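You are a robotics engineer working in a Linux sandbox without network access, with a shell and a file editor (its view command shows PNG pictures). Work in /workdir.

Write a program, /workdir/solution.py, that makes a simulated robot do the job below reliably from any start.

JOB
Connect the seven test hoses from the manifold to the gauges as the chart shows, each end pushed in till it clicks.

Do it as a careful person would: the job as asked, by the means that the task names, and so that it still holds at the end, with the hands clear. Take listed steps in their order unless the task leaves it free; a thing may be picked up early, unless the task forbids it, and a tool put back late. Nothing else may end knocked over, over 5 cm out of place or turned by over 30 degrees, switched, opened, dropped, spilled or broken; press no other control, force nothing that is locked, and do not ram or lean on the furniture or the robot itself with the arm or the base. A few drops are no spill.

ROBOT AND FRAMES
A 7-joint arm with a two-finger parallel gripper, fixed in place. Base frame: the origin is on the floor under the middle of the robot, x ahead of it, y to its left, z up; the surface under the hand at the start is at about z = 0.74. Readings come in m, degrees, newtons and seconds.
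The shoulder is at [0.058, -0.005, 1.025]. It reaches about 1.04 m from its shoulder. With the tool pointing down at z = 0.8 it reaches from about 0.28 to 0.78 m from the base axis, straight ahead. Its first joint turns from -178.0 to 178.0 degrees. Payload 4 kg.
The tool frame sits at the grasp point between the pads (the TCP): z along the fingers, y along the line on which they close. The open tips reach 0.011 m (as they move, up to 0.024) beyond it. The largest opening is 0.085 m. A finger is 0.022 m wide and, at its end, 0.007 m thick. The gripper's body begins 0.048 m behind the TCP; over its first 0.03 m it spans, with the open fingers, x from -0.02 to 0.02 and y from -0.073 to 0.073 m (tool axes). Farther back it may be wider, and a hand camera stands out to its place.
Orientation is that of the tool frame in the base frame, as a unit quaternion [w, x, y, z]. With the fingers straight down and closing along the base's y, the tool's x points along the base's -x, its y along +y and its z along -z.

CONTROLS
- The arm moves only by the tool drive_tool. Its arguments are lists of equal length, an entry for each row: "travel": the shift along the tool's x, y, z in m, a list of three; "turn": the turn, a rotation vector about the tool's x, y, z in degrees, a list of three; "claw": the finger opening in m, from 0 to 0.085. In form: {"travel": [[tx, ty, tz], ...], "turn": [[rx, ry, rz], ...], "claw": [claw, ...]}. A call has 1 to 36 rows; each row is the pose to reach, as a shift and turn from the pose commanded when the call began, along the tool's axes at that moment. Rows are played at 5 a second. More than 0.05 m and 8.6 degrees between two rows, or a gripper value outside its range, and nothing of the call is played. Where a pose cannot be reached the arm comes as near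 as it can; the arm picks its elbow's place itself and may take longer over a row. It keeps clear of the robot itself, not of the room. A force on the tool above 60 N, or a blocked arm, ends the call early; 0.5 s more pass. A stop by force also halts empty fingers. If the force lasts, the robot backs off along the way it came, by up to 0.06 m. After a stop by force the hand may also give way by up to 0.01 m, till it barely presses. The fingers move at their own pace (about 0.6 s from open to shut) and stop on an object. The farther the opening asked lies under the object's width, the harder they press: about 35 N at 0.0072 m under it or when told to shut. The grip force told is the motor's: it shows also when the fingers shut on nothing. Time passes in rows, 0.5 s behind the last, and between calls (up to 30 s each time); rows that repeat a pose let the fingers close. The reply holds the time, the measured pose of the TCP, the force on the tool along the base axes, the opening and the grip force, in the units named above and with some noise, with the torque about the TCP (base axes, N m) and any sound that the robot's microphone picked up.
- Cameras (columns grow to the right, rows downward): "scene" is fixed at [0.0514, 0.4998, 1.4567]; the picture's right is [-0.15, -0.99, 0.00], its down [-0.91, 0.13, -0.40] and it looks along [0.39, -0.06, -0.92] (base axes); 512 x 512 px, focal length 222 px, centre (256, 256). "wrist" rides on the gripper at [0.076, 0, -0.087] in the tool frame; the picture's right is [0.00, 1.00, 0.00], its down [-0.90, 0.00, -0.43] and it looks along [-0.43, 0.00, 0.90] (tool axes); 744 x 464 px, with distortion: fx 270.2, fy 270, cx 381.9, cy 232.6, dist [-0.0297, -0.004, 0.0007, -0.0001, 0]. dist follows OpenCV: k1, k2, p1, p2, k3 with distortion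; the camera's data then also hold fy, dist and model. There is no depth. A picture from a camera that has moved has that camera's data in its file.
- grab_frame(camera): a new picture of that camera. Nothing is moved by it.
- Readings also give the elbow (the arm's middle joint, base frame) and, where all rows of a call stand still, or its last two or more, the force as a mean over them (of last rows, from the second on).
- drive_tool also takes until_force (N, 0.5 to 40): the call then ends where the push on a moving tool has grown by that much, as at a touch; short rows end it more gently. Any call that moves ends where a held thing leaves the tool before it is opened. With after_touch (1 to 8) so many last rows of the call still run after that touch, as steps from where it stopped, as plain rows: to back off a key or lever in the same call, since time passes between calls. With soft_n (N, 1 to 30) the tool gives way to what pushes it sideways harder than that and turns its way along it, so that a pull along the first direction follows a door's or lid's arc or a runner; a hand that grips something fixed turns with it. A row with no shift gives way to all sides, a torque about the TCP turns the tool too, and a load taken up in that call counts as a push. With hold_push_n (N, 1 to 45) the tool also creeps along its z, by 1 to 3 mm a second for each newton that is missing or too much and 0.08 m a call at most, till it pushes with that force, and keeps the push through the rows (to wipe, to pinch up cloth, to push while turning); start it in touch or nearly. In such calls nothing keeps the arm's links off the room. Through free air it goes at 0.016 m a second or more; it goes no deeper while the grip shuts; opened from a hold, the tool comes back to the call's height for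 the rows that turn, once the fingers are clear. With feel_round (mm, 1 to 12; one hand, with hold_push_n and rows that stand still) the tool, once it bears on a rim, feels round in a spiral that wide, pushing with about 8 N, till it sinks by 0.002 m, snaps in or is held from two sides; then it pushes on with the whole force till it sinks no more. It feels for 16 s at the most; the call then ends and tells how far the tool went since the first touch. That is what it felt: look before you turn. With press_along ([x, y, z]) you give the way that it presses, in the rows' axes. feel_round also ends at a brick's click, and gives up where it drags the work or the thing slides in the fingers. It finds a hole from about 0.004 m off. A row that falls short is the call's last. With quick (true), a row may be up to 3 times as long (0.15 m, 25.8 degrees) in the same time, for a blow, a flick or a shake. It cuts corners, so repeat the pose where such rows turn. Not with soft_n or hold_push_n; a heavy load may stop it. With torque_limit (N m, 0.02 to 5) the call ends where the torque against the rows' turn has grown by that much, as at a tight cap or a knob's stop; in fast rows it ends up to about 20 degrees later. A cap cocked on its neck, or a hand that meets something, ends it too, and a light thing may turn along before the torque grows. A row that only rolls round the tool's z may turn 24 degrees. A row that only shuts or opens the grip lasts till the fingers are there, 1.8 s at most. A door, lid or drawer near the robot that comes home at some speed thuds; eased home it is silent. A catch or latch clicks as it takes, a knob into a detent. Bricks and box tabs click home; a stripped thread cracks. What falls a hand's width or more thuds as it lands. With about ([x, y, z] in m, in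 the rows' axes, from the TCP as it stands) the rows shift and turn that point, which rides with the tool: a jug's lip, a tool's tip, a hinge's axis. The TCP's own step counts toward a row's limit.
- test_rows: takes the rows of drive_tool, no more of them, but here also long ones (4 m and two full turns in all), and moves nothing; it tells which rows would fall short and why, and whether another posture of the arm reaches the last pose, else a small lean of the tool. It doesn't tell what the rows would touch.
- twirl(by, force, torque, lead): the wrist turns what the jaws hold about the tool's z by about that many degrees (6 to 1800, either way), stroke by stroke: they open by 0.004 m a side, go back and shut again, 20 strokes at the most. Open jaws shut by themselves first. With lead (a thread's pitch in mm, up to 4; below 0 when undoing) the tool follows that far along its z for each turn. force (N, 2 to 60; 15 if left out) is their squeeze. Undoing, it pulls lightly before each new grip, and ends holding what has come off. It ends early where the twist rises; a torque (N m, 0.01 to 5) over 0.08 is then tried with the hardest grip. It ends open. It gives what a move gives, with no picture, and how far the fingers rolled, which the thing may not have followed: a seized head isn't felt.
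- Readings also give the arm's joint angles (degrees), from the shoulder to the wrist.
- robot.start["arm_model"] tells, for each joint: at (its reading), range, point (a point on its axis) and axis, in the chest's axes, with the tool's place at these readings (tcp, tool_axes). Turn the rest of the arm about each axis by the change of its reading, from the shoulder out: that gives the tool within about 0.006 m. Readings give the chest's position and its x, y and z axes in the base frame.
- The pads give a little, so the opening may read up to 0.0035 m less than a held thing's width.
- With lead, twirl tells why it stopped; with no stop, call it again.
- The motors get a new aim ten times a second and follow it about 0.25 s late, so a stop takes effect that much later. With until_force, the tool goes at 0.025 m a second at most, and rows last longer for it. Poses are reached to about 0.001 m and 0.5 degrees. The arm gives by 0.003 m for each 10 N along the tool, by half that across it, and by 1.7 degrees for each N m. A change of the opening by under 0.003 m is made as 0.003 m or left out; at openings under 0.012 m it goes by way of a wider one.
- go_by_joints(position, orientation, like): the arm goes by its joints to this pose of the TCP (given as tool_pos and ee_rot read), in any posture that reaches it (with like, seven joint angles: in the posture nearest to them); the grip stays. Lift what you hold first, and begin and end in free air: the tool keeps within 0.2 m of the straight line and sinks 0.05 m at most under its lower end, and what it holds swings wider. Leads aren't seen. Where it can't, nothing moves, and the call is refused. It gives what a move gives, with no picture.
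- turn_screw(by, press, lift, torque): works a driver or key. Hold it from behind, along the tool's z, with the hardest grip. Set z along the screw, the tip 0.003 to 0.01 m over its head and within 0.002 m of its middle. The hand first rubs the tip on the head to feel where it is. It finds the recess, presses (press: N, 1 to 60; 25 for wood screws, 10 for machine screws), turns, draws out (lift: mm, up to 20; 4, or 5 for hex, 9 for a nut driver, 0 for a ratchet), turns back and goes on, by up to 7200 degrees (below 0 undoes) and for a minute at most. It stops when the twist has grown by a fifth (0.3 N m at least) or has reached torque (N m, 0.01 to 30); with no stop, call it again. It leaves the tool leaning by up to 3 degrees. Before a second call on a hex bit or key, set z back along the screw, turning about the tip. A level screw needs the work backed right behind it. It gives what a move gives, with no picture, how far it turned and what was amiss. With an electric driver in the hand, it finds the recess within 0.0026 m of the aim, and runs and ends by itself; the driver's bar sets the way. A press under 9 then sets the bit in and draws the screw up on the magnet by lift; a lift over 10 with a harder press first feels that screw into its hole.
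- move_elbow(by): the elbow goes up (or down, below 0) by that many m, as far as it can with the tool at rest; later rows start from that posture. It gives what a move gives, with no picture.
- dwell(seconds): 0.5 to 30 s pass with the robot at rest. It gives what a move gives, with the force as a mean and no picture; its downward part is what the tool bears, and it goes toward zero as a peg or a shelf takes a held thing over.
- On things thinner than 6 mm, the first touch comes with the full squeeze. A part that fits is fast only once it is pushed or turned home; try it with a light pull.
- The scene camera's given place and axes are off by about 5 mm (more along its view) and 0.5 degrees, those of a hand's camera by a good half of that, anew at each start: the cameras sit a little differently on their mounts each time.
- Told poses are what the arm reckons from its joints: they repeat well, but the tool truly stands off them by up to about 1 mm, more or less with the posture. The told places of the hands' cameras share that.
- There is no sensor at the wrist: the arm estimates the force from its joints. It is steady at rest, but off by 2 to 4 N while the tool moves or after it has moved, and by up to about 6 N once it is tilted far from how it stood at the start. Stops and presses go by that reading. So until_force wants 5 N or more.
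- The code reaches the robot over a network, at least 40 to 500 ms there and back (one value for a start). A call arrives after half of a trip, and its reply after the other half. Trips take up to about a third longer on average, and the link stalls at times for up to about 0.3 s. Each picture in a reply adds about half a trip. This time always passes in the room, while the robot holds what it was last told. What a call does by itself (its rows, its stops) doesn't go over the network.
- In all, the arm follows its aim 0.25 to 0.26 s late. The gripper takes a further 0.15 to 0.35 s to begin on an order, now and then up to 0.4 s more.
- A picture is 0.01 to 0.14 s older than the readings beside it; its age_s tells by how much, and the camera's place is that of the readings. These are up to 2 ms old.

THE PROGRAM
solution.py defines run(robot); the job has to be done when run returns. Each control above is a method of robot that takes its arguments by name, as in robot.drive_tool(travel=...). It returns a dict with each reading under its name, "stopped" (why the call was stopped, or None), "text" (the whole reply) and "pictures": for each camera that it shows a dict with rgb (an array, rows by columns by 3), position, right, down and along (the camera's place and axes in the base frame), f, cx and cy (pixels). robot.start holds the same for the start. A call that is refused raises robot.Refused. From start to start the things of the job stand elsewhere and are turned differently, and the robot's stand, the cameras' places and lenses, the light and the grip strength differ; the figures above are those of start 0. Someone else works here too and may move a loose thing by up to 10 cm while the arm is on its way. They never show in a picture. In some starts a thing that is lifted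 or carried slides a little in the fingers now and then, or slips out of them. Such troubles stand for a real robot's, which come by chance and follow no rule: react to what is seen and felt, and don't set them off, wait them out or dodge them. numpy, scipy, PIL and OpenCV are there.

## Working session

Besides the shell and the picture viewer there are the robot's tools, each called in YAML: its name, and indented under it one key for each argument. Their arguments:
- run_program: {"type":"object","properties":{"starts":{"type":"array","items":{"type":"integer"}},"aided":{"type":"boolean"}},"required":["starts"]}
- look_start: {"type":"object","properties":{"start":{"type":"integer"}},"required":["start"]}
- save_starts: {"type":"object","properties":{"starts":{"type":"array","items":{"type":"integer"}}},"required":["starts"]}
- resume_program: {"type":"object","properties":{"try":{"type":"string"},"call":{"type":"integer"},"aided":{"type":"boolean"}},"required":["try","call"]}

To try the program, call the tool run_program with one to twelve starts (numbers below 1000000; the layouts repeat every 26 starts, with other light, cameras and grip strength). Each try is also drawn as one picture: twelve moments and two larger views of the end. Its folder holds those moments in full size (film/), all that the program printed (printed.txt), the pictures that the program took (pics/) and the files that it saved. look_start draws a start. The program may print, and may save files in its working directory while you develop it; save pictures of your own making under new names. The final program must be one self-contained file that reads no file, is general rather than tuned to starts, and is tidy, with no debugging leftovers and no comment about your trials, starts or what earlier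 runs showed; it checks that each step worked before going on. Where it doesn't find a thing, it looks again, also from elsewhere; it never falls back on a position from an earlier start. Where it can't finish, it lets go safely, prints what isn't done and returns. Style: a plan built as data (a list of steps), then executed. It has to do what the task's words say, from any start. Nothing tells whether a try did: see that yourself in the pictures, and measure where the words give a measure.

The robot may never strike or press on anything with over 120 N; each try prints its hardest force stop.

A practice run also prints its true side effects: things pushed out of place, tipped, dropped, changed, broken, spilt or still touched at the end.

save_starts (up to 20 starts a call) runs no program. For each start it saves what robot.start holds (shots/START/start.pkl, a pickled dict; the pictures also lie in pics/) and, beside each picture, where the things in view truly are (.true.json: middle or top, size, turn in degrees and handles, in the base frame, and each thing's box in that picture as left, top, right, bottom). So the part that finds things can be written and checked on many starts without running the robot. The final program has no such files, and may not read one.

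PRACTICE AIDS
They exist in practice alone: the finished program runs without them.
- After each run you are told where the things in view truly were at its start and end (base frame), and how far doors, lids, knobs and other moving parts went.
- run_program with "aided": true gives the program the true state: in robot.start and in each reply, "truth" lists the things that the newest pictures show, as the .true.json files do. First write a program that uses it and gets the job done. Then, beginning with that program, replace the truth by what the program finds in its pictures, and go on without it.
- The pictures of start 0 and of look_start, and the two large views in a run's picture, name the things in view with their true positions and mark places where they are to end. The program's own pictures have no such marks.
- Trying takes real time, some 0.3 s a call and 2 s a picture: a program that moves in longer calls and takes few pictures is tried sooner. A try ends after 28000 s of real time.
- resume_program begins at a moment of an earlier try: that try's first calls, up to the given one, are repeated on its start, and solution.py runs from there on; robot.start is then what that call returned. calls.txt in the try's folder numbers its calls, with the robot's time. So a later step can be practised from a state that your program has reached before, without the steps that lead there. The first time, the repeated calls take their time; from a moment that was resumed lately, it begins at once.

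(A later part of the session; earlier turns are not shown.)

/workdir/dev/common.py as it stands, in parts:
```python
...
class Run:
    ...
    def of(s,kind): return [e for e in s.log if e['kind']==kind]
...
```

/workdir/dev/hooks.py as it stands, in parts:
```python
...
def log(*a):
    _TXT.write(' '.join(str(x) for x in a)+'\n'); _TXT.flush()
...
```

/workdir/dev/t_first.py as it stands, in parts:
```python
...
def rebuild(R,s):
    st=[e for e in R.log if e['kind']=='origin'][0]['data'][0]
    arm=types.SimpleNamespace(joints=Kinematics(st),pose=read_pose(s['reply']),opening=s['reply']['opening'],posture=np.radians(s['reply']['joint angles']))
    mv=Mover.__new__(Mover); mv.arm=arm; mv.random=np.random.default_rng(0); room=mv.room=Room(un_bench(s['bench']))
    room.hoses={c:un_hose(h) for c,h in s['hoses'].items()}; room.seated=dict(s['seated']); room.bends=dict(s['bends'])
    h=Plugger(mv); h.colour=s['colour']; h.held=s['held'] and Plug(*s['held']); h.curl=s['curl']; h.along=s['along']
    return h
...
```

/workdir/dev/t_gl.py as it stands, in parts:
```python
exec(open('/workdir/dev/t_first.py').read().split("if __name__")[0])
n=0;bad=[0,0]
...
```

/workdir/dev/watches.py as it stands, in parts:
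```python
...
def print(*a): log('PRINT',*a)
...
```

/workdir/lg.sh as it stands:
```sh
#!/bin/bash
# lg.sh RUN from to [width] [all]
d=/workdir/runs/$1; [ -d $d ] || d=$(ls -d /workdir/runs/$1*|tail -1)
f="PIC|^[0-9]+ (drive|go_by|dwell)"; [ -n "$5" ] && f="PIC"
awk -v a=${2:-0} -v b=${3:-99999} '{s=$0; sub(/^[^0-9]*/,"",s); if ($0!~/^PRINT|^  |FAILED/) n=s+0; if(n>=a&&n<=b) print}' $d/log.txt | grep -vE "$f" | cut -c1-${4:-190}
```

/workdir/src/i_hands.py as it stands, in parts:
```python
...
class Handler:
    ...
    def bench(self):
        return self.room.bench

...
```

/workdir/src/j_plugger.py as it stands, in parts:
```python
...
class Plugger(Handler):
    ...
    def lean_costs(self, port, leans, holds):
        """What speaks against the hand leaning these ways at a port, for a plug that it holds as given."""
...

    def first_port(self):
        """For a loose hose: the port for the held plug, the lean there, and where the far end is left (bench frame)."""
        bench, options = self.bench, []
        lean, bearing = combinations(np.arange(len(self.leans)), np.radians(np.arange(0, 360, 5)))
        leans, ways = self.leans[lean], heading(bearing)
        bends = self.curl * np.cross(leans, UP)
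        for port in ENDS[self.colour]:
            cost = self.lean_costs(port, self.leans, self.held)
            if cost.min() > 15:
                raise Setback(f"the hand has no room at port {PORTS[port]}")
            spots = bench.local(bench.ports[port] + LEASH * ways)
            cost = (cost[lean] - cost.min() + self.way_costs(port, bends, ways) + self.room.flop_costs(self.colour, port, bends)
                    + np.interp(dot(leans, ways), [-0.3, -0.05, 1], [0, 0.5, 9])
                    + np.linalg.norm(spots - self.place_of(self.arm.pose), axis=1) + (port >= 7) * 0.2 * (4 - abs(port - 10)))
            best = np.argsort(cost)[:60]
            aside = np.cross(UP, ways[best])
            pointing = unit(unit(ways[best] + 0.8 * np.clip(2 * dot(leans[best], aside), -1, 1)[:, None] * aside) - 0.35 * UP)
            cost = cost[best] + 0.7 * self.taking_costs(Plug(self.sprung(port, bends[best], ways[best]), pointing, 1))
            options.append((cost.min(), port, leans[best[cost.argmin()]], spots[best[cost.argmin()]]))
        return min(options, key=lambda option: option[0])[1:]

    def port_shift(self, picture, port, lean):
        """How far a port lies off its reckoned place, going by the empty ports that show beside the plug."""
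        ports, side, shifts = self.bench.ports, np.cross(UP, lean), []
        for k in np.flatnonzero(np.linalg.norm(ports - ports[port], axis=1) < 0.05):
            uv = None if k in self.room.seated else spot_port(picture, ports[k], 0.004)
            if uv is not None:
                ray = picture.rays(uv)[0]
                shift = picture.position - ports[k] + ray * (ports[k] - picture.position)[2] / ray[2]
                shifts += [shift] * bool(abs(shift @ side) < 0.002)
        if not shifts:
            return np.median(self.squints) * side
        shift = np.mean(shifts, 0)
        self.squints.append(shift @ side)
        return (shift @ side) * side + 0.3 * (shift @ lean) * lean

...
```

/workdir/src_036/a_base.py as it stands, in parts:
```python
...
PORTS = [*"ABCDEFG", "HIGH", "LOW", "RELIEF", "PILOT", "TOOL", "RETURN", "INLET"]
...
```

```bash
cd /workdir && cat dev/t_first.py; sed -n 95,146p src/f_room.py
```

```text
exec(open('/workdir/dev/common.py').read())
import types
def rebuild(R,s):
    st=[e for e in R.log if e['kind']=='origin'][0]['data'][0]
    arm=types.SimpleNamespace(joints=Kinematics(st),pose=read_pose(s['reply']),opening=s['reply']['opening'],posture=np.radians(s['reply']['joint angles']))
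    mv=Mover.__new__(Mover); mv.arm=arm; mv.random=np.random.default_rng(0); room=mv.room=Room(un_bench(s['bench']))
    room.hoses={c:un_hose(h) for c,h in s['hoses'].items()}; room.seated=dict(s['seated']); room.bends=dict(s['bends'])
    h=Plugger(mv); h.colour=s['colour']; h.held=s['held'] and Plug(*s['held']); h.curl=s['curl']; h.along=s['along']
    return h
if __name__=='__main__':
  fc=Room.flop_costs; tot=[]
  for d in sorted(glob.glob('/workdir/runs/'+sys.argv[1])):
    R=Run(d.split('/')[-1])
    for e in R.of('state'):
        if e['at']!='first_port': continue
        h=rebuild(R,e['state']); out=[]
        for f in (lambda *a:0,fc):
            Room.flop_costs=f
            try: port,lean,land=h.first_port()
            except Setback: continue
            Room.flop_costs=fc
            bends=h.curl*np.cross(lean,UP); w=lean@h.bench.axes
            lc=h.lean_costs(port,h.leans,h.held); lc=lc[np.argmax(h.leans@lean)]-lc.min()
            way=unit((h.bench.world(land)-h.bench.ports[port])*[1,1,0])
            wc=h.way_costs(port,bends[None],way[None])[0]
            fl=float(h.room.flop_costs(h.colour,port,bends))
            out.append('%-6s lean %4.0f land (%4.0f %4.0f) lc %.1f wc %.1f dot %4.1f flop %.1f'%(PORTS[port],np.degrees(np.arctan2(w[1],w[0])),land[0]*1000,land[1]*1000,lc,wc,lean@way,fl)); tot.append(fl)
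        if out and 'flop 0.0' not in out[0]: print(d[-7:],'%4d %-6s c%4.1f'%(e['call'],h.colour,h.curl),' => '.join(out),flush=True)
  tot=np.array(tot).reshape(-1,2); print(len(tot),(tot>0.5).sum(0),(tot>1.5).sum(0))
    def seated_plug(self, port):
        return Plug(self.bench.ports[port] + 0.013 * UP, -UP, 1.0)

    def ferrule(self, port):
        return self.bench.ports[port] + 0.038 * UP

    def others(self, colour):
        return [hose for name, hose in self.hoses.items() if name != colour]

    def hindering(self, colour):
        """The loose hoses that lie on this one, or where it is to go."""
        route = np.linspace(*self.bench.ports[ENDS[colour]], 20)
        own = self.hoses.get(colour)
        return [name for name, hose in self.hoses.items() if name != colour and not self.anchors(name)
                and (own and hose.plugs and crossings(hose, own) > 0
                     or np.linalg.norm((outline(hose)[0][:, None] - route)[..., :2], axis=-1).min() < 0.035)]

    def flop_costs(self, colour, port, bends):
        """What speaks against a hose bending these ways out of its first port: its arch falls the other way, onto free ports."""
        ports = self.bench.ports
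        chord = unit(ports[sum(ENDS[colour]) - port] - ports[port])
        free = [ports[gauge] - ports[port] for name, (_, gauge) in ENDS.items() if name != colour and gauge not in self.seated]
        return sum((3 + 2 * side @ self.bench.ey) * np.clip(0.2 - bends @ (side + 0.4 * chord), 0, 1)
                   for side in np.outer([-1, 1], np.cross(UP, chord)) if any(way @ side > 0 for way in free))

    def solid_gap(self, points):
        """Distance from the table, the fixtures, the seated plugs and the space left to the chart."""
        x, y, z = np.moveaxis(self.bench.local(points), -1, 0)
        ends = abs(x) - 0.162
        gaps = [z, outside(ends, abs(y + 0.002) - 0.027, z - PORT_HEIGHT),
                outside(ends, abs(y - 0.1775) - 0.0775, z - PORT_HEIGHT),
                np.maximum(outside(ends, abs(y - 0.2085) - 0.0465, z - 0.105),
                           0.81 * (z - PORT_HEIGHT) - 0.59 * (y - 0.162) - 0.012),
                outside(ends - 0.023, np.minimum(abs(y + 0.002), abs(y - 0.178)) - 0.012, z - 0.01),
                outside(abs(x) - 0.42, 0.89 * (0.27 + 0.5 * over(z, 0.08) - y), z - 0.36)]
        for u, v, _ in self.bench.local(self.bench.ports[list(self.seated)]):
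            away = np.hypot(x - u, y - v)
            gaps += [outside(away - 0.0087, z - 0.064), outside(away - 0.0045, z - 0.08)]
        return np.min(gaps, 0)

    def gaps(self, poses, opening, hoses):
        """For tool poses, the hand's least distance from solids, and that of its fingers and its body from hoses.

        The jaw between the fingers counts with them, since a hose can be trapped there.
        """
        centres, radii = hand_balls(opening)
        points, jaw = (poses.p[:, None] + local @ poses.R.transpose(0, 2, 1) for local in (centres, JAW))
        soft, tips = hose_gap(points, hoses) - radii, centres[:, 2] > 0
        fingers = np.minimum(soft[:, tips].min(1), hose_gap(jaw, hoses).min(1) - 0.007)
        return (self.solid_gap(points) - radii).min(1), fingers, soft[:, ~tips].min(1)
```

```bash
cd /workdir && export OMP_NUM_THREADS=1 OPENBLAS_NUM_THREADS=1 && cat > dev/t_gfirst.py <<'EOF'
__name__='x'
exec(open('/workdir/dev/t_first.py').read())
import inspect
src=open('/workdir/src/j_plugger.py').read()
a=src.index('    def first_port'); b=src.index('    def port_shift')
import textwrap
exec(textwrap.dedent(src[a:b]).replace('return min(options, key=lambda option: option[0])[1:]','return options').replace('def first_port','def fp'))
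for d in sorted(glob.glob('/workdir/runs/'+sys.argv[1])):
    R=Run(d.split('/')[-1])
    for e in R.of('state'):
        if e['at']!='first_port': continue
        h=rebuild(R,e['state'])
        try: o=fp(h)
        except Setback: continue
        if o[1][0]<o[0][0]+0.0:
            s=''
            for c,port,lean,land in o:
                w=lean@h.bench.axes; s+=' | %-6s %.1f lean %4.0f land (%4.0f %4.0f)'%(PORTS[port],c,np.degrees(np.arctan2(w[1],w[0])),land[0]*1000,land[1]*1000)
            lc=h.lean_costs(o[0][1],h.leans,h.held)
            print(d[-11:],'%4d %-6s c%4.1f'%(e['call'],h.colour,h.curl),s,'\n     ',' '.join('%.0f'%min(c,99) for c in lc),flush=True)
EOF
time python3 dev/t_gfirst.py '03[67]_start*'
```

```text
036_start34  267 orange c-1.0  | F      5.6 lean -130 land ( 298   56) | PILOT  5.4 lean -170 land (  38  -82) 
      4 3 3 1 0 0 0 2 3 99 4 3 99 4 2 3 4 9 17 25 17
036_start35   42 white  c 1.0  | E      1.5 lean -180 land ( 257   37) | INLET  1.1 lean -180 land ( 330   39) 
      0 0 0 0 0 0 0 99 99 99 99 99 99 3 1 0 0 0 0 0 0
036_start46   42 white  c-1.0  | E      4.5 lean   10 land (-130 -124) | INLET  3.2 lean  180 land ( 210  -72) 
      0 0 0 0 1 99 99 99 99 99 99 99 99 99 0 0 0 0 0 0 0
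036_start46  484 green  c-1.0  | D      5.6 lean -150 land ( 202  -73) | LOW    4.6 lean  170 land ( -70  -84) 
      28 42 27 14 9 99 99 99 99 99 99 99 99 99 5 7 8 15 28 42 28
036_start49  705 orange c-1.0  | F      5.3 lean -140 land ( 292  -73) | PILOT  5.1 lean  180 land (  20  -84) 
      19 26 17 9 4 4 5 4 3 4 2 3 4 2 2 3 4 9 17 25 18
037_start54   42 white  c 1.0  | E      1.9 lean  170 land ( 232 -107) | INLET  1.9 lean  180 land ( 347   93) 
      0 0 0 0 0 1 99 99 99 99 99 99 99 99 99 1 0 0 0 0 0
037_start66  355 orange c-1.0  | F      5.3 lean -130 land ( 292  -73) | PILOT  4.7 lean  180 land (  19  -84) 
      27 37 24 12 8 8 5 4 99 99 99 3 2 2 4 8 8 12 18 27 19
037_start68   42 white  c-1.0  | E      3.4 lean  -10 land (-141 -108) | INLET  2.1 lean  170 land ( 243  -56) 
      0 0 0 0 0 0 0 2 3 3 4 3 2 3 1 0 0 0 0 0 0
037_start73   42 black  c-1.0  | G      2.1 lean   10 land ( -52 -107) | RETURN 0.7 lean -150 land ( 302   92) 
      0 0 0 0 0 0 0 2 3 3 4 3 3 3 0 0 0 0 0 0 0
037_start74   42 black  c-1.0  | G      2.1 lean   10 land ( -51 -107) | RETURN 1.0 lean -150 land ( 298   74) 
      0 0 0 0 0 0 1 3 3 3 4 2 4 2 0 0 0 0 0 0 0
real	2m51.189s
user	2m50.840s
sys	0m0.178s
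```

```bash
cd /workdir && cat > dev/t_seat.py <<'EOF'
import re,glob,numpy as np
rows=[]
for d in sorted(glob.glob('/workdir/runs/03[3467]_start*')):
    name=d.split('/')[-1]; cur=None; score=None; Fz=[]
    for l in open(d+'/log.txt'):
        m=re.match(r'!?(\d+) drive .* F \[\S+, \S+, (\S+)\] o (\S+)',l)
        if m: Fz.append(float(m[2])); o=float(m[3])
        m=re.match(r'< (\d+) fit_held \S+ \[(.*?)\] pitch (\S+) yaw (\S+) (\S+) from \[(.*?)\] pitch (\S+) yaw \S+ (\S+)(.*)',l)
        if m:
            score=float(m[5]); sh=np.linalg.norm(np.array(m[2].split(),float)-np.array(m[6].split(),float)); dp=float(m[3])-float(m[7])
            t=re.search(r'tool\[(.*?)\]',m[9]); err=np.linalg.norm(np.array(m[2].split(),float)-np.array(t[1].split(),float)) if t else -1
        m=re.match(r'< (\d+) enter \S+ depth',l)
        if m: cur=dict(n=name[:3]+'_'+name[9:],call=int(m[1]),score=score,sh=sh,dp=dp,err=err,ev=[],F=None); rows.append(cur); Fz=[]
        elif cur:
            m=re.match(r'< (\d+) push \S+ (\w)\w+ depth (\S+)',l)
            if m:
                if cur['F'] is None: cur['F']=max(Fz)-Fz[0]; cur['d']=float(m[3])
                cur['ev'].append(f'{m[2]}{float(m[3]):.0f}')
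            m=re.match(r'< \d+ seat (.*)',l)
            if m: cur['ok']='True' in m[1]; cur['msg']=m[1][:40]; cur=None
rows=[r for r in rows if 'ok' in r and r['F'] is not None]
good=[r for r in rows if r['ok']]
print(len(rows),len(good))
for k in ('score','d','F','err','sh'): print(k,np.percentile([r[k] for r in good],[0,1,5,25,50,75,95,99,100]).round(2))
for r in rows:
    if not r['ok'] and r['n']!='036_45' or r['score']<0.42 or (r['d']>8.8 and r['ev'][0][0]=='F'): print(r['n'],r['call'],r['ok'],'sc %.2f sh %.1f dp %.0f err %.1f d %.1f F %.1f'%(r['score'],r['sh'],r['dp'],r['err'],r['d'],r['F']),*r['ev'])
print(sum(len(r['ev'])==1 for r in good),sum(len(r['ev'])==2 for r in good),sum(len(r['ev'])==3 for r in good))
EOF
python3 dev/t_seat.py; grep -n "def fit_held" -A32 src/e1_hose.py
```

```text
19 0
165:def fit_held(picture, guess, play):
166-    """Refine the pose (tool frame) of a plug in the fingers. Toward the camera it is given only some play."""
167-    spread = np.array([0.003, 0.0005, 0.001 * play, 0.07 * play, 0.1 * play, 0.25])
168-    vary = partial(varied, guess._replace(centre=guess.centre * [1, 0, 1]), upward=np.array([1.0, 0, 0]))
169-
170-    def score(changes):
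171-        centres, ways, _ = in_base(Plug(*vary(changes), 0), picture.tool)
172-        match = plug_cues(picture, None, centres, ways, changes[:, 5], HELD_CUES, picture.tool.R[:, 0])[0]
173-        return match - 0.004 * np.square(changes / spread).sum(1)
174-
175-    change, best = climb(score, spread, 14, 1200)
176-    return Plug(*vary(change), best)
177-
178-
179-def plug_rises(pictures, plugs):
180-    """How far upright plugs, given with their colours, stand over their places, and how well they show there.
181-
182-    What all plugs in a picture have in common is put down to the camera.
183-    """
184-    step, count = 0.00025, 53
185-    beside, rise, roll = combinations([-0.001, 0, 0.001], (np.arange(count) - 16) * step, [0, 0.35, 0.7])
186-    total, weight = np.zeros((len(plugs), count - 12)), np.full((len(plugs), 1), 100.0)
187-    for picture in pictures:
188-        curves, worths = [], []
189-        for colour, plug in plugs:
190-            side = unit(np.cross(UP, plug.centre - picture.position))
191-            centres = plug.centre + rise[:, None] * UP + beside[:, None] * side
192-            score, worth = plug_cues(picture, colour, centres, np.tile(plug.way, (len(rise), 1)), roll, SEATED_CUES, side)
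193-            curves.append(worth.min() * score.reshape(count, -1).max(1))
194-            worths.append([worth.min()])
195-        bias = np.sum(curves, 0)[10:23].argmax()
196-        total, weight = total + np.array(curves)[:, bias:bias + count - 12], weight + worths
197-    return (total.argmax(1) - 10) * step, (total / weight).max(1)Traceback (most recent call last):
  File "/workdir/dev/t_seat.py", line 24, in <module>
    for k in ('score','d','F','err','sh'): print(k,np.percentile([r[k] for r in good],[0,1,5,25,50,75,95,99,100]).round(2))
                                                   ~~~~~~~~~~~~~^^^^^^^^^^^^^^^^^^^^^^^^^^^^^^^^^^^^^^^^^^^^^^^^^
    return _quantile_unchecked(
        a, q, axis, out, overwrite_input, method, keepdims, weights)
    return _ureduce(a,
                    func=_quantile_ureduce_func,
    ...<5 lines>...
                    overwrite_input=overwrite_input,
                    method=method)
    r = func(a, **kwargs)
    result = _quantile(arr,
                       quantiles=q,
    ...<2 lines>...
                       out=out,
                       weights=wgt)
    slices_having_nans = np.isnan(arr[-1, ...])
                                  ~~~^^^^^^^^^
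IndexError: index -1 is out of bounds for axis 0 with size 0
```

```bash
cd /workdir && python3 - <<'EOF'
s=open('dev/t_seat.py').read()
s=s.replace("rows=[r for r in rows if 'ok' in r and r['F'] is not None]","rows=[r for r in rows if r['F'] is not None]\nfor r in rows: r['ok']=r['ev'][-1][0]=='T'")
s=s.replace("m=re.match(r'< \\d+ seat (.*)',l)","m=re.match(r'< \\d+ (seat|leave|sweep|insert) (.*)',l)")
open('dev/t_seat.py','w').write(s)
EOF
python3 dev/t_seat.py 2>&1 | tail -60
```

```text
034_25 463 False sc 0.45 sh 0.2 dp -0 err 0.4 d 6.3 F 9.4 F6 T15 F8
034_25 595 False sc 0.66 sh 0.3 dp 1 err 1.6 d 5.7 F 12.8 F6
034_25 721 False sc 0.58 sh 0.2 dp -0 err 1.5 d 6.8 F 10.2 F7 T13 F9
034_25 819 False sc 0.65 sh 1.4 dp 2 err 1.0 d 7.2 F 10.1 F7 T15 F8
034_25 928 False sc 0.56 sh 0.4 dp 2 err 0.7 d 7.0 F 9.7 F7 T12 F8
034_25 1022 False sc 0.65 sh 1.3 dp 1 err 0.8 d 6.3 F 10.1 F6 T12 F8
034_25 1130 False sc 0.70 sh 1.1 dp 2 err -1.0 d 7.7 F 9.8 F8 T13 F8
034_3 135 False sc 0.59 sh 1.4 dp 0 err 2.2 d 7.0 F 10.6 F7 T13 F8
034_3 242 False sc 0.55 sh 1.2 dp 2 err -1.0 d 6.1 F 9.9 F6 T11 F8
034_3 502 False sc 0.60 sh 0.9 dp -0 err 2.4 d 6.9 F 9.2 F7 T13 F9
034_3 632 False sc 0.58 sh 0.2 dp -2 err 2.3 d 5.7 F 10.0 F6 T12 F8
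034_3 731 False sc 0.72 sh 0.7 dp 0 err 0.6 d 6.6 F 10.1 F7 T12 F8
034_3 861 False sc 0.62 sh 1.3 dp 2 err 1.2 d 6.6 F 9.1 F7 T13 F8
034_3 978 False sc 0.63 sh 1.0 dp 1 err 0.8 d 7.4 F 9.6 F7 T14 F8
034_4 146 False sc 0.66 sh 1.5 dp -0 err 0.9 d 7.0 F 9.6 F7 T14 F8
034_4 249 False sc 0.62 sh 0.4 dp 0 err -1.0 d 7.1 F 10.0 F7 T14 F8
034_4 387 False sc 0.60 sh 0.7 dp 1 err 0.8 d 5.5 F 9.2 F6 T12 F8
034_4 486 False sc 0.71 sh 0.4 dp 1 err -1.0 d 6.3 F 10.0 F6 T12 F8
034_4 585 False sc 0.39 sh 0.7 dp 1 err 3.9 d 6.2 F 11.6 F6 T12 F8
034_4 749 False sc 0.57 sh 0.7 dp -1 err 2.0 d 6.7 F 9.2 F7 T14 F8
034_4 857 False sc 0.46 sh 1.8 dp 4 err 3.0 d 7.4 F 9.1 F7 T13 F8
034_6 99 False sc 0.41 sh 6.9 dp 0 err 0.6 d 7.0 F 9.9 F7 T15 F8
034_6 203 False sc 0.66 sh 1.7 dp 0 err 0.2 d 7.6 F 9.2 F8 T14 F8
034_6 361 False sc 0.56 sh 0.8 dp -1 err 1.7 d 6.7 F 10.3 F7 T15 F8
034_6 488 False sc 0.51 sh 0.3 dp 1 err 2.2 d 6.9 F 9.2 F7 T15 F8
034_6 674 False sc 0.48 sh 1.2 dp -2 err 2.4 d 5.7 F 11.8 F6 T15 F8
034_6 793 False sc 0.57 sh 1.4 dp -0 err 1.8 d 5.6 F 10.6 F6 T14 F8
034_6 893 False sc 0.51 sh 1.8 dp -1 err 1.1 d 7.4 F 9.3 F7 T14 F8
034_7 95 False sc 0.63 sh 4.8 dp 1 err 1.0 d 7.2 F 10.5 F7 T13 F8
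034_7 192 False sc 0.76 sh 0.6 dp -0 err 0.8 d 7.5 F 9.9 F8 T14 F8
034_7 324 False sc 0.47 sh 1.3 dp 0 err 1.0 d 6.2 F 10.2 F6 T12 F8
034_7 445 False sc 0.59 sh 0.2 dp -0 err 1.0 d 7.0 F 9.0 F7 T14 F8
034_7 547 False sc 0.68 sh 1.9 dp 0 err 0.8 d 6.4 F 10.3 F6 T12 F8
034_7 668 False sc 0.59 sh 0.7 dp 1 err 1.3 d 7.3 F 9.2 F7 T13 F8
034_7 785 False sc 0.72 sh 1.0 dp 1 err 1.0 d 6.4 F 9.3 F6 T12 F8
036_28 287 False sc 0.49 sh 1.8 dp -3 err 3.7 d 7.3 F 12.2 F7 F10 F10
036_28 391 True sc 0.40 sh 0.6 dp -0 err 2.0 d 7.0 F 9.3 F7 T15
036_28 814 False sc 0.69 sh 1.3 dp 2 err 1.0 d 4.7 F 12.1 F5
036_28 934 False sc 0.57 sh 2.1 dp 4 err 2.0 d 2.8 F 12.9 F3
036_28 982 False sc 0.58 sh 0.1 dp 0 err 2.9 d 3.9 F 13.8 F4
036_28 1059 False sc 0.60 sh 1.6 dp -0 err 2.3 d 2.5 F 13.3 F2
036_35 98 False sc 0.72 sh 1.1 dp 1 err 1.2 d 7.1 F 9.9 F7
036_35 165 False sc 0.69 sh 0.4 dp 1 err 1.2 d 6.7 F 9.9 F7 F20
036_41 897 False sc 0.78 sh 2.3 dp 1 err 0.3 d 7.0 F 9.6 F7 F12 T12 F15 F12
036_44 672 True sc 0.39 sh 1.7 dp 0 err 3.2 d 8.0 F 8.7 F8 T13
036_49 215 True sc 0.34 sh 2.6 dp 1 err 1.9 d 6.2 F 9.1 F6 T14
036_49 466 False sc 0.50 sh 1.1 dp -7 err 0.5 d 3.4 F 12.8 F3
036_49 509 False sc 0.40 sh 0.5 dp -0 err 1.1 d 3.9 F 12.1 F4
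036_49 550 False sc 0.39 sh 0.2 dp 0 err 1.1 d 4.6 F 12.3 F5
037_53 315 True sc 0.41 sh 0.4 dp -0 err 2.2 d 6.0 F 10.3 F6 T12
037_54 129 False sc 0.57 sh 1.2 dp -13 err 3.2 d 5.6 F 10.9 F6 F9 F17
037_54 193 False sc 0.55 sh 3.5 dp -2 err 23.0 d 10.0 F 1.1 F10
037_54 363 True sc 0.37 sh 0.9 dp -0 err 2.0 d 7.2 F 9.2 F7 T14
037_72 96 True sc 0.41 sh 1.2 dp -0 err 4.4 d 5.4 F 11.9 F5 T12
037_73 103 False sc 0.76 sh 1.2 dp 2 err -1.0 d 6.3 F 10.1 F6
037_73 203 False sc 0.47 sh 1.3 dp 3 err -1.0 d 6.9 F 12.0 F7
037_73 594 False sc 0.36 sh 1.7 dp -1 err 11.9 d 10.2 F 1.8 F10
037_73 1088 False sc 0.41 sh 6.0 dp -1 err 5.0 d 8.2 F 10.9 F8
037_74 740 False sc 0.64 sh 0.6 dp 1 err 1.1 d 7.3 F 9.3 F7 F10 F11
0 427 3
```

```bash
cd /workdir && ./lg.sh 037_start74 915 1000 200 all | grep -v "^< .* view\|give_up" | cut -c1-175 | head -90
```

```text
915 drive 2315.0 4 q [91, 69, 25, 41, 14, 82, 71] (-142.2 128.2 96.6) F [-2.74, -2.27, 15.46] o 0.0091 30.4   
916 drive 2316.7 4 q [91, 69, 25, 41, 14, 81, 71] (-142.6 128.2 95.8) F [-2.99, -2.55, 20.13] o 0.0091 30.5   
!917 drive 2318.1 3 q [91, 69, 25, 42, 15, 81, 71] (-140.7 128.2 90.9) F [-2.04, -1.21, 17.28] o 0.0091 31.1  ['heard: snap'] 
918 drive 2319.4 2 q [91, 69, 25, 42, 15, 81, 71] (-140.8 128.2 90.8) F [1.5, 1.2, 2.6] o 0.0091 30.9   
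< 918 push 0.0s True depth 13.9 T(-135.2 130.3 55.0) tilt 1
919 drive 2321.1 2 q [91, 69, 25, 42, 14, 81, 71] (-142.4 127.2 90.9) F [-0.64, 2.35, 1.45] o 0.022 0.0   
920 drive 2326.0 10 q [94, 76, 24, 20, 14, 99, 70] (-226.4 96.0 120.2) F [-1.3, 0.6, 1.5] o 0.022 0.0   
921 drive 2331.5 4 q [95, 58, 25, 35, 11, 92, 70] (-213.5 90.0 232.6) F [-0.7, 1.4, 0.0] o 0.022 0.1   
922 drive 2332.9 1 q [95, 58, 25, 35, 11, 92, 70] (-213.3 89.9 232.5) F [-0.44, 1.3, 0.25] o 0.0301 0.1   
===== 922 t=2333 look at the plugs
923 go_by 2336.2 0 q [83, 59, -18, 50, 50, 99, 57] (-152.4 50.6 179.6) F [0.1, -0.1, 0.5] o 0.0301 0.0   
925 go_by 2339.1 0 q [86, 33, -15, 59, 45, 112, 65] (-100.2 -58.1 399.8) F [0.7, 1.0, -0.3] o 0.0301 0.0   
926 go_by 2341.6 0 q [77, 44, -31, 91, 60, 89, 38] (-91.3 -48.3 190.4) F [1.3, 0.8, 0.6] o 0.0301 0.0   
928 go_by 2345.7 0 q [73, 14, -17, 124, 73, 45, 55] (-37.0 -42.3 242.5) F [-0.6, 1.7, 2.2] o 0.0301 0.1   
929 go_by 2347.8 0 q [75, 23, -15, 129, 88, 45, 36] (-37.6 -42.2 181.9) F [-0.3, 1.9, 3.1] o 0.0301 0.0   
931 go_by 2358.8 0 q [29, 19, -1, 131, -84, 35, -71] (22.9 -43.4 177.9) F [-2.6, 3.1, 0.4] o 0.0301 0.0   
933 go_by 2361.6 0 q [31, 11, 0, 126, -67, 38, -92] (23.2 -43.4 237.9) F [-2.3, 3.2, -1.8] o 0.0301 0.1   
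934 go_by 2365.0 0 q [10, 27, -1, 121, -71, 54, -47] (107.4 -30.7 194.3) F [-2.0, 3.9, 0.5] o 0.0301 0.1   
936 go_by 2368.8 0 q [12, 7, 0, 100, -53, 75, -87] (107.5 -30.9 414.7) F [-2.7, 2.1, 0.6] o 0.0301 0.1   
937 go_by 2371.5 0 q [22, 37, 0, 92, -41, 46, -89] (188.8 93.2 153.4) F [-2.2, 4.2, 1.3] o 0.0301 0.1   
< 938 plug_rises 1.9s 6 pics 0.0/0.40 1.0/0.45 -1.0/0.47 0.0/0.48 0.0/0.55 -0.2/0.46 3.8/0.40 0.0/0.57 -0.5/0.42 -1.2/0.51 0.0/0.50 0.0/0.44 0.0/0.50 0.2/0.42
< 938 doubtful_plugs 2.7s ['RETURN', 'G', 'C', 'TOOL', 'F', 'PILOT', 'RELIEF', 'A', 'E', 'INLET', 'D', 'LOW', 'B', 'HIGH']['RELIEF']
===== 938 t=2372 press doubtful plugs home
> 938 press_again RELIEF T(-44.7 130.1 59.0) tilt 0
< 938 lean_toward 0.1s RELIEF lean -30
939 go_by 2376.5 0 q [31, 23, 0, 82, -41, 67, -92] (39.5 81.2 346.5) F [-2.2, 1.1, -0.1] o 0.0301 0.0   
940 go_by 2378.4 0 q [30, 31, -1, 95, -50, 52, -74] (39.5 81.8 216.3) F [-1.4, 2.2, 2.1] o 0.0301 0.0   
941 drive 2379.9 1 q [30, 31, -1, 95, -50, 52, -74] (39.0 81.6 216.5) F [-1.26, 2.21, 1.85] o 0.022 0.1   
942 drive 2384.4 9 q [28, 40, -5, 100, -57, 42, -61] (39.5 81.1 126.8) F [-2.1, 2.3, -0.2] o 0.022 0.2   
943 drive 2388.1 10 q [34, 44, -5, 96, -58, 38, -65] (-5.0 104.2 105.0) F [-2.9, -4.2, 2.1] o 0.0234 1.2 stopped in row 8: the force on the tool changed by as much as was aske
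944 drive 2390.1 2 q [28, 40, -5, 100, -57, 41, -62] (36.2 80.3 122.3) F [-2.2, 1.8, 0.9] o 0.0217 0.1   
< 944 press_again SETBACK something is in the way before port RELIEF
PRINT press doubtful plugs home: something is in the way before port RELIEF
945 drive 2391.7 2 q [28, 40, -5, 100, -57, 41, -62] (36.2 80.4 122.3) F [-1.92, 2.11, 0.96] o 0.0301 0.0   
946 drive 2397.5 4 q [31, 29, 0, 92, -47, 55, -80] (36.4 81.9 245.7) F [-1.2, 2.3, -0.7] o 0.0301 0.0   
< 946 recover 0.0s 
> 946 press_again RELIEF T(-44.7 130.1 59.0) tilt 0
< 946 lean_toward 0.1s RELIEF lean -140
947 go_by 2406.4 0 q [79, 39, -13, 69, 49, 81, 72] (-119.6 67.5 276.8) F [-1.1, 0.2, 1.1] o 0.0301 0.1   
948 go_by 2407.8 0 q [79, 42, -13, 75, 51, 75, 65] (-119.5 67.4 216.4) F [-0.1, 1.9, 2.1] o 0.0301 0.0   
949 drive 2409.2 1 q [79, 42, -13, 75, 51, 75, 65] (-119.7 67.1 216.6) F [-0.35, 1.63, 2.24] o 0.022 0.0   
950 drive 2413.7 9 q [80, 49, -11, 80, 54, 66, 56] (-119.0 67.7 126.9) F [0.3, 0.8, 2.5] o 0.022 0.0   
951 drive 2418.1 10 q [74, 50, -10, 81, 57, 59, 59] (-73.9 110.8 105.9) F [-4.9, 1.4, 4.7] o 0.0217 0.1 stopped in row 10: the force on the tool changed by as much as was aske
952 drive 2419.6 3 q [79, 49, -11, 81, 55, 65, 57] (-118.7 71.0 125.8) F [0.9, 3.6, -0.2] o 0.022 0.0   
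< 952 press_again SETBACK something is in the way before port RELIEF
PRINT press doubtful plugs home: something is in the way before port RELIEF
953 drive 2421.2 2 q [79, 49, -11, 81, 55, 65, 57] (-118.9 70.9 125.3) F [0.35, 3.31, 0.37] o 0.0301 0.1   
954 drive 2427.0 4 q [78, 40, -14, 73, 50, 76, 69] (-116.8 70.8 248.6) F [-0.8, 1.0, -0.5] o 0.0301 0.0   
< 954 recover 0.0s 
> 954 press_again RELIEF T(-44.0 130.8 59.0) tilt 3
< 954 lean_toward 0.1s RELIEF lean -150
955 go_by 2429.9 0 q [81, 37, -14, 36, 49, 104, 97] (-117.4 71.0 468.4) F [0.2, 0.9, 1.0] o 0.0301 0.1   
956 go_by 2432.8 0 q [81, 52, -11, 64, 48, 80, 60] (-128.5 81.6 171.7) F [-0.6, 1.0, 0.5] o 0.0301 0.0   
957 drive 2434.3 1 q [81, 52, -11, 64, 48, 81, 60] (-129.7 81.0 171.8) F [-0.01, 0.66, 1.04] o 0.022 0.0   
958 drive 2436.9 5 q [81, 55, -10, 66, 49, 76, 56] (-129.0 81.6 126.7) F [-0.9, 0.9, 2.3] o 0.022 0.1   
959 drive 2441.1 10 q [76, 55, -10, 70, 51, 70, 58] (-82.6 110.3 108.3) F [-5.7, 2.0, 3.2] o 0.0217 0.0 stopped in row 9: the force on the tool changed by as much as was asked
960 drive 2442.4 2 q [80, 55, -10, 66, 49, 76, 57] (-125.9 83.3 125.8) F [0.6, 2.1, 0.8] o 0.022 0.3   
< 960 press_again SETBACK something is in the way before port RELIEF
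PRINT press doubtful plugs home: something is in the way before port RELIEF
961 drive 2443.9 2 q [80, 55, -10, 66, 49, 76, 57] (-126.1 83.2 125.4) F [0.5, 2.13, 0.8] o 0.0301 0.1   
962 drive 2449.7 4 q [80, 47, -12, 58, 47, 88, 68] (-126.3 83.0 248.8) F [-0.1, 0.9, 2.3] o 0.0301 0.1   
< 962 recover 0.0s 
===== FAILED press doubtful plugs home
===== 962 t=2450 draw the hand back
963 go_by 2454.7 0 q [58, -1, -2, 105, 3, 56, -6] (8.1 -90.6 341.8) F [-1.5, 1.7, 1.3] o 0.0301 0.0   
PRINT Not done: the plug in port RELIEF may not be all the way in.
```

```bash
cd /workdir && grep -H "press_again\|doubtful_plugs" runs/03[3467]_start*/log.txt | grep -v "\[\]$" | sed 's/runs.//;s/.log.txt//;s/\[.*\]\[/[/' | cut -c1-130 | head -40; ./lg.sh 037_start74 411 450 170 all
```

```text
033_start1:> 134 press_again E T(44.9 0.0 55.0) tilt 0
033_start1:    self.hand.press_again(self.room.anchors(colour)[0], 16, 1)
033_start1:  File "solution.py", line 1849, in press_again
033_start10:> 136 press_again E T(44.8 -1.0 57.0) tilt 0
033_start10:    self.hand.press_again(self.room.anchors(colour)[0], 16, 1)
033_start10:  File "solution.py", line 1849, in press_again
033_start13:> 119 press_again G 
033_start13:    self.hand.press_again(self.room.anchors(colour)[0], 16, 1)
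033_start13:  File "solution.py", line 1849, in press_again
033_start15:> 115 press_again E T(44.7 -0.2 55.0) tilt 0
033_start15:    self.hand.press_again(self.room.anchors(colour)[0], 16, 1)
033_start15:  File "solution.py", line 1849, in press_again
033_start16:> 131 press_again E T(44.8 0.4 55.0) tilt 1
033_start16:    self.hand.press_again(self.room.anchors(colour)[0], 16, 1)
033_start16:  File "solution.py", line 1849, in press_again
033_start19:> 136 press_again E T(45.4 0.5 55.0) tilt 1
033_start19:    self.hand.press_again(self.room.anchors(colour)[0], 16, 1)
033_start19:  File "solution.py", line 1849, in press_again
033_start23:> 136 press_again E T(45.9 0.7 57.0) tilt 2
033_start23:    self.hand.press_again(self.room.anchors(colour)[0], 16, 1)
033_start23:  File "solution.py", line 1849, in press_again
033_start3:> 129 press_again E T(45.3 -0.4 55.0) tilt 0
033_start3:    self.hand.press_again(self.room.anchors(colour)[0], 16, 1)
033_start3:  File "solution.py", line 1849, in press_again
033_start4:> 147 press_again C T(-44.9 -0.6 55.0) tilt 1
033_start4:    self.hand.press_again(self.room.anchors(colour)[0], 16, 1)
033_start4:  File "solution.py", line 1849, in press_again
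033_start6:> 121 press_again E T(44.9 -0.3 55.0) tilt 0
033_start6:    self.hand.press_again(self.room.anchors(colour)[0], 16, 1)
033_start6:  File "solution.py", line 1849, in press_again
033_start7:> 122 press_again E T(44.0 -0.3 55.0) tilt 0
033_start7:    self.hand.press_again(self.room.anchors(colour)[0], 16, 1)
033_start7:  File "solution.py", line 1849, in press_again
033_start9:> 401 press_again INLET T(135.9 129.8 56.0) tilt 1
033_start9:    self.hand.press_again(self.room.anchors(colour)[0], 16, 1)
033_start9:  File "solution.py", line 1849, in press_again
034_start1:> 145 press_again E T(44.1 0.7 55.0) tilt 0
034_start1:< 159 press_again 0.2s E T(44.8 0.0 55.0) tilt 0
034_start1:> 245 press_again G 
034_start1:< 246 press_again SETBACK a plug was pulled out of its port
411 drive 1065.5 10 q [77, 74, -29, 27, 61, 104, 56] (-139.9 113.5 120.6) F [1.4, -1.2, -0.2] o 0.0217 0.0   
412 drive 1068.3 3 q [76, 69, -28, 34, 61, 103, 53] (-135.1 113.9 148.0) F [3.0, -1.2, -3.1] o 0.0217 0.0 stopped in row 2: the force on the tool changed by as much as wa
413 drive 1069.5 1 q [77, 74, -28, 26, 60, 105, 57] (-141.7 112.3 123.2) F [-0.8, 0.3, 1.0] o 0.022 0.2   
< 413 SNAG on the way to (-135.7 110.0 220.9)
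414 drive 1071.7 2 q [80, 73, -26, 37, 63, 98, 44] (-160.2 114.0 98.5) F [2.5, 0.3, 0.3] o 0.022 0.1   
415 drive 1075.1 4 q [80, 68, -25, 39, 63, 98, 46] (-154.1 116.0 143.3) F [1.8, -1.0, -2.0] o 0.0217 0.1 stopped in row 2: the force on the tool changed by as much as was
416 drive 1076.5 2 q [80, 73, -24, 37, 62, 97, 44] (-161.9 114.6 99.7) F [1.4, -0.3, 1.3] o 0.022 0.0   
< 416 SNAG on the way to (-158.8 113.3 219.8)
417 drive 1079.4 4 q [69, 64, -34, 46, 51, 92, 51] (-157.3 87.6 116.4) F [4.1, -1.2, -2.3] o 0.0217 0.0 stopped in row 4: the force on the tool changed by as much as was 
418 drive 1081.1 4 q [81, 73, -23, 36, 61, 97, 45] (-162.9 113.9 99.1) F [-0.8, -0.9, 1.7] o 0.022 0.0   
< 418 SNAG on the way to (-165.8 82.4 119.5)
419 drive 1084.2 4 q [81, 69, -22, 38, 61, 98, 46] (-158.5 115.0 138.0) F [1.2, -1.8, -2.1] o 0.0217 0.1 stopped in row 2: the force on the tool changed by as much as was
420 drive 1085.2 1 q [81, 73, -22, 36, 60, 97, 44] (-161.8 115.4 100.7) F [-1.1, 0.5, 1.7] o 0.022 0.1   
< 420 SNAG on the way to (-159.3 115.5 219.8)
421 drive 1087.6 6 q [83, 73, -19, 38, 60, 92, 28] (-179.8 124.7 91.0) F [4.4, -1.3, 0.0] o 0.0217 0.0 stopped in row 4: the force on the tool changed by as much as was a
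422 drive 1089.1 3 q [81, 72, -21, 37, 59, 96, 44] (-162.6 113.7 97.2) F [-0.6, 1.1, 0.6] o 0.022 0.1   
< 422 SNAG on the way to (-221.2 131.2 83.5)
423 drive 1092.5 4 q [81, 68, -20, 40, 59, 96, 45] (-158.1 114.4 141.0) F [1.1, -1.2, -1.5] o 0.0217 0.1 stopped in row 2: the force on the tool changed by as much as was
424 drive 1093.7 1 q [81, 72, -20, 36, 58, 96, 45] (-161.1 114.3 99.5) F [-1.9, 1.1, 0.3] o 0.022 0.0   
< 424 SNAG on the way to (-161.3 114.0 219.5)
425 drive 1095.6 2 q [83, 71, -19, 39, 59, 93, 36] (-182.2 110.3 96.3) F [5.7, -3.9, 0.6] o 0.0217 0.0   
426 drive 1098.3 4 q [83, 68, -18, 44, 59, 92, 35] (-176.2 110.4 120.9) F [3.3, -3.3, -2.2] o 0.0217 0.0 stopped in row 2: the force on the tool changed by as much as was
427 drive 1099.4 1 q [84, 72, -18, 38, 58, 94, 36] (-183.0 111.1 98.8) F [6.7, -1.8, 0.8] o 0.0217 0.1   
< 427 SNAG on the way to (-184.9 109.3 220.0)
428 drive 1101.3 1 q [85, 72, -17, 38, 59, 94, 37] (-185.8 109.3 99.0) F [6.5, -3.6, -0.7] o 0.0217 0.0 stopped in row 1: the force on the tool changed by as much as was 
429 drive 1102.3 1 q [84, 72, -18, 39, 58, 93, 36] (-184.8 109.4 95.2) F [6.1, -2.5, 2.0] o 0.0217 0.0   
< 429 SNAG on the way to (-212.9 95.4 102.6)
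430 drive 1104.8 4 q [84, 68, -17, 43, 58, 92, 36] (-178.8 109.9 117.3) F [4.3, -3.2, -2.4] o 0.0217 0.0 stopped in row 2: the force on the tool changed by as much as was
431 drive 1105.9 1 q [84, 71, -17, 39, 57, 93, 36] (-183.6 110.2 96.8) F [6.9, -2.9, 0.5] o 0.0217 0.1   
< 431 SNAG on the way to (-184.0 109.3 219.8)
432 drive 1107.8 2 q [84, 72, -17, 39, 57, 93, 36] (-186.0 108.9 95.3) F [6.2, -3.3, 0.9] o 0.0217 0.0 stopped in row 2: the force on the tool changed by as much as was a
433 drive 1109.1 1 q [84, 71, -17, 39, 57, 92, 36] (-185.3 108.6 95.7) F [5.3, -2.5, 0.5] o 0.0217 0.2   
< 433 SNAG on the way to (-222.0 90.3 95.4)
434 drive 1111.5 4 q [84, 68, -17, 43, 57, 92, 36] (-179.7 109.9 117.3) F [3.3, -3.1, -2.2] o 0.0217 0.1 stopped in row 2: the force on the tool changed by as much as was
435 drive 1112.6 1 q [84, 71, -16, 39, 56, 92, 36] (-183.4 110.2 97.7) F [3.6, -3.0, 0.6] o 0.0217 0.0   
< 435 SNAG on the way to (-184.9 109.3 220.0)
436 drive 1114.4 2 q [84, 71, -16, 39, 56, 92, 36] (-185.7 110.2 97.4) F [3.5, -2.3, 0.8] o 0.0217 0.1 stopped in row 1: the force on the tool changed by as much as was a
437 drive 1115.5 1 q [85, 71, -16, 39, 56, 92, 36] (-185.2 108.9 95.7) F [3.8, -1.9, 0.3] o 0.0217 0.0   
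< 437 SNAG on the way to (-222.9 96.5 103.1)
!438 drive 1121.5 4 q [86, 65, -15, 29, 55, 103, 47] (-188.4 107.0 221.0) F [-0.4, 0.7, 1.2] o 0.022 0.0  ['heard: pop'] 
< 438 rise SETBACK a plug was pulled out of its port
< 438 leave SETBACK a plug was pulled out of its port
PRINT plug in both ends of the red hose: a plug was pulled out of its port
439 drive 1122.9 2 q [86, 65, -15, 29, 55, 103, 47] (-188.2 107.0 220.8) F [-0.43, 0.68, 1.16] o 0.0301 0.0   
440 drive 1124.9 1 q [85, 60, -16, 33, 54, 101, 48] (-188.5 106.3 247.8) F [0.6, 0.3, 0.4] o 0.0301 0.2   
< 440 recover 0.0s 
===== FAILED plug in both ends of the red hose
===== 440 t=1125 find the plugs that came out
441 go_by 1132.0 0 q [75, 16, -18, 110, 38, 50, -68] (-111.1 -96.7 222.3) F [-2.3, 1.3, 1.6] o 0.0301 0.1   
443 go_by 1134.8 0 q [73, 0, -2, 132, 40, 30, -61] (15.4 -130.7 218.7) F [-1.0, 3.2, 0.7] o 0.0301 0.1   
445 go_by 1140.9 0 q [30, 2, 0, 129, -46, 31, 27] (74.8 -83.3 236.5) F [-2.5, 3.1, 0.4] o 0.0301 0.1   
447 go_by 1145.9 0 q [27, 37, 0, 58, -23, 96, 26] (144.2 38.3 312.6) F [-5.0, 1.9, -0.9] o 0.0301 0.1   
448 go_by 1147.4 0 q [27, 38, 0, 66, -22, 87, 30] (144.4 37.8 252.0) F [-2.5, 1.8, -1.0] o 0.0301 0.0   
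450 go_by 1150.1 0 q [26, 37, 0, 45, -23, 108, 21] (145.0 37.6 382.3) F [-3.4, 2.3, -2.2] o 0.0301 0.1   
```

```bash
cd /workdir && cat dev/t_leave.py | head -30; python3 dev/t_leave.py '03[467]_start*' | tail -20; ls dev/*.py | tr '\n' ' '; cat dev/hooks.py | sed -n 50,100p
```

```text
import re,sys,glob,collections
tot=collections.Counter(); bad=collections.Counter()
for d in sorted(glob.glob('/workdir/runs/'+sys.argv[1])):
    cur=None; inl=False
    for l in open(d+'/log.txt'):
        m=re.match(r'< (\d+) (first_port|lean_toward) \S+ (\w+) lean (\S+)',l)
        if m: cur=(m[2][0],m[3],m[4])
        m=re.match(r'< (\d+) push \S+ True',l)
        if m: inl=True; n=0; c=m[1]; tot[cur[:2]]+=1; st=''
        if inl:
            n+='SNAG' in l
            if 'pop' in l: st+=' POP'
            if 'caught in a hose' in l and 'PRINT' in l: st+=' CAUGHT'
            if l.startswith('=====') or ' locate ' in l:
                inl=False
                if n or st: print(d[-11:],c,cur,n,st); bad[cur[:2]]+=1
print({k:(bad[k],v) for k,v in tot.items() if k[0]=='l'}, sum(v for k,v in tot.items() if k[0]=='f'))
036_start34 625 ('l', 'INLET', '0') 1 
036_start41 583 ('l', 'PILOT', '-160') 1 
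037_start74 409 ('l', 'RELIEF', '-170') 12  POP
{('l', 'INLET'): (1, 33), ('l', 'RETURN'): (0, 34), ('l', 'TOOL'): (0, 33), ('l', 'PILOT'): (1, 33), ('l', 'RELIEF'): (1, 34), ('l', 'LOW'): (0, 32), ('l', 'HIGH'): (0, 30), ('l', 'C'): (0, 2), ('l', 'G'): (0, 5), ('l', 'B'): (0, 1), ('l', 'E'): (0, 2), ('l', 'F'): (0, 1), ('l', 'A'): (0, 1)} 248
dev/common.py dev/ed37.py dev/ed37b.py dev/ed37c.py dev/ed37d.py dev/ed37e.py dev/ed37f.py dev/fake.py dev/full.py dev/hooks.py dev/lab.py dev/resume17.py dev/rod.py dev/short.py dev/sub.py dev/survey1.py dev/t.py dev/t_against.py dev/t_ar2.py dev/t_ar3.py dev/t_arch.py dev/t_audit.py dev/t_bend.py dev/t_block.py dev/t_cal.py dev/t_cov.py dev/t_cross.py dev/t_ends.py dev/t_far.py dev/t_first.py dev/t_first2.py dev/t_fit.py dev/t_free.py dev/t_g17.py dev/t_gfirst.py dev/t_gl.py dev/t_hang.py dev/t_held.py dev/t_held2.py dev/t_high.py dev/t_high2.py dev/t_hole.py dev/t_hose.py dev/t_ins.py dev/t_l2.py dev/t_l3.py dev/t_land.py dev/t_land2.py dev/t_lean.py dev/t_lean2.py dev/t_lean3.py dev/t_leave.py dev/t_line.py dev/t_peck.py dev/t_pitch.py dev/t_pk.py dev/t_pk2.py dev/t_ports.py dev/t_pp.py dev/t_push.py dev/t_replay.py dev/t_rod.py dev/t_seat.py dev/t_slide.py dev/t_sq.py dev/t_stats.py dev/t_sum.py dev/t_survey.py dev/t_sw.py dev/t_time.py dev/t_tr.py dev/t_traj.py dev/t_why.py dev/t_wrap.py dev/t_y8.py dev/t_z.py dev/v_black.py dev/v_c.py dev/v_crop.py dev/v_fail.py dev/v_flop.py dev/v_hand.py dev/v_held.py dev/v_lay.py dev/v_over.py dev/v_pics.py dev/v_top.py dev/v_true.py dev/watches.py dev/x1.py dev/x2.py dev/x3.py dev/x4.py dev/x5.py dev/x6.py dev/x7.py _look=Arm.look
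def _look2(self,camera='wrist'):
    p=_look(self,camera); p.index=CALLS[0]
    rec('pic',index=p.index,camera=camera,tool=p.tool,opening=self.opening,mount=self.mount.copy(),balance=self.balance.copy(),truth=getattr(self.robot,'truth',None),pose=self.pose)
    log(CALLS[0],'PIC',camera)
    return p
Arm.look=_look2
def state(j):
    a=j.arm; room=j.mover.room
    return dict(step=STEP[0],mount=a.mount,balance=a.balance,eyes=np.array(a.eyes),eye=a.eye,aim=a.aim,claw=a.claw,clicks=a.clicks,
      reply={k:v for k,v in a.reply.items() if k not in('pictures','truth')},bench=room and room.bench,hoses=room and room.hoses,seated=room and room.seated,colour=j.hand.colour,held=j.hand.held,along=j.hand.along,curl=j.hand.curl,far_end=j.hand.far_end,entangled=j.hand.entangled,bends=room and room.bends,squints=list(j.hand.squints),pops=a.pops,
      extra={k:v for k,v in vars(j).items() if isinstance(v,(int,float,list,dict,set,str))})
def un_hose(h): return Hose(h[0],h[1],[Plug(*p) for p in h[2]])
def restore(j,s):
    a=j.arm; a.mount,a.balance,a.eyes,a.eye,a.aim,a.claw,a.clicks=s['mount'],s['balance'],list(s['eyes']),Pose(*s['eye']),Pose(*s['aim']),s['claw'],s['clicks']
    a.reply=s['reply']; room=j.mover.room=Room(Bench(*s['bench'][1:]))
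    room.hoses={c:un_hose(h) for c,h in s['hoses'].items()}; room.seated=dict(s['seated'])
    j.hand.along=s.get('along'); j.hand.entangled=s.get('entangled',False); j.hand.curl=s.get('curl',0); j.hand.far_end=s['far_end'] if 'far_end' in s else s.get('far_part') and s['far_part'][0][0]; room.bends=dict(s.get('bends') or {p:np.zeros(3) for p in room.seated}); j.hand.squints=list(s.get('squints',[0.0])); a.pops=s.get('pops',0); j.hand.colour=s['colour']; j.hand.held=s['held'] and Plug(*s['held']); vars(j).update(s['extra'])
def watch(name,owner=None,say=None,keep=False,before=None):
    f=getattr(owner,name) if owner else globals()[name]
    def g(*a,**k):
        b=a[1:] if owner else a
        if keep: rec('state',at=name,args=b,state=state(JOB[0]))
        if before:
            try: log('>',CALLS[0],name,before(*a,**k))
            except Exception as e: log('>',CALLS[0],name,'HOOKERROR',repr(e))
        t=_tm.process_time()
        try: r=f(*a,**k)
        except Setback as e:
            log('<',CALLS[0],name,'SETBACK',e); raise
        t=_tm.process_time()-t
        rec(name,args=b,kw=k,result=r,cpu=t)
        if say:
            try: log('<',CALLS[0],name,'%.1fs'%t,say(r,*a,**k))
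            except Exception as e: log('<',CALLS[0],name,'HOOKERROR',repr(e))
        return r
    setattr(owner,name,g) if owner else globals().__setitem__(name,g)
def GG(c): return 'none' if c.handle is None else 'cost %.1f %s tilt %.0f roll %.0f depth %.1f claw %.0f flip %d'%(c.cost,PL(c.handle),np.degrees(c.grasp.tilt),np.degrees(c.grasp.roll),c.grasp.depth*1000,c.grasp.claw*1000,c.grasp.flip)
def HO(h): return 'none' if not h else 'r%.2f '%(rating(h) if h.seen is not None else 0)+' | '.join(PL(p) for p in h.plugs)
def AZ(v):
    w=v@JOB[0].mover.room.bench.axes; return '%.0f'%np.degrees(np.arctan2(w[1],w[0]))
```

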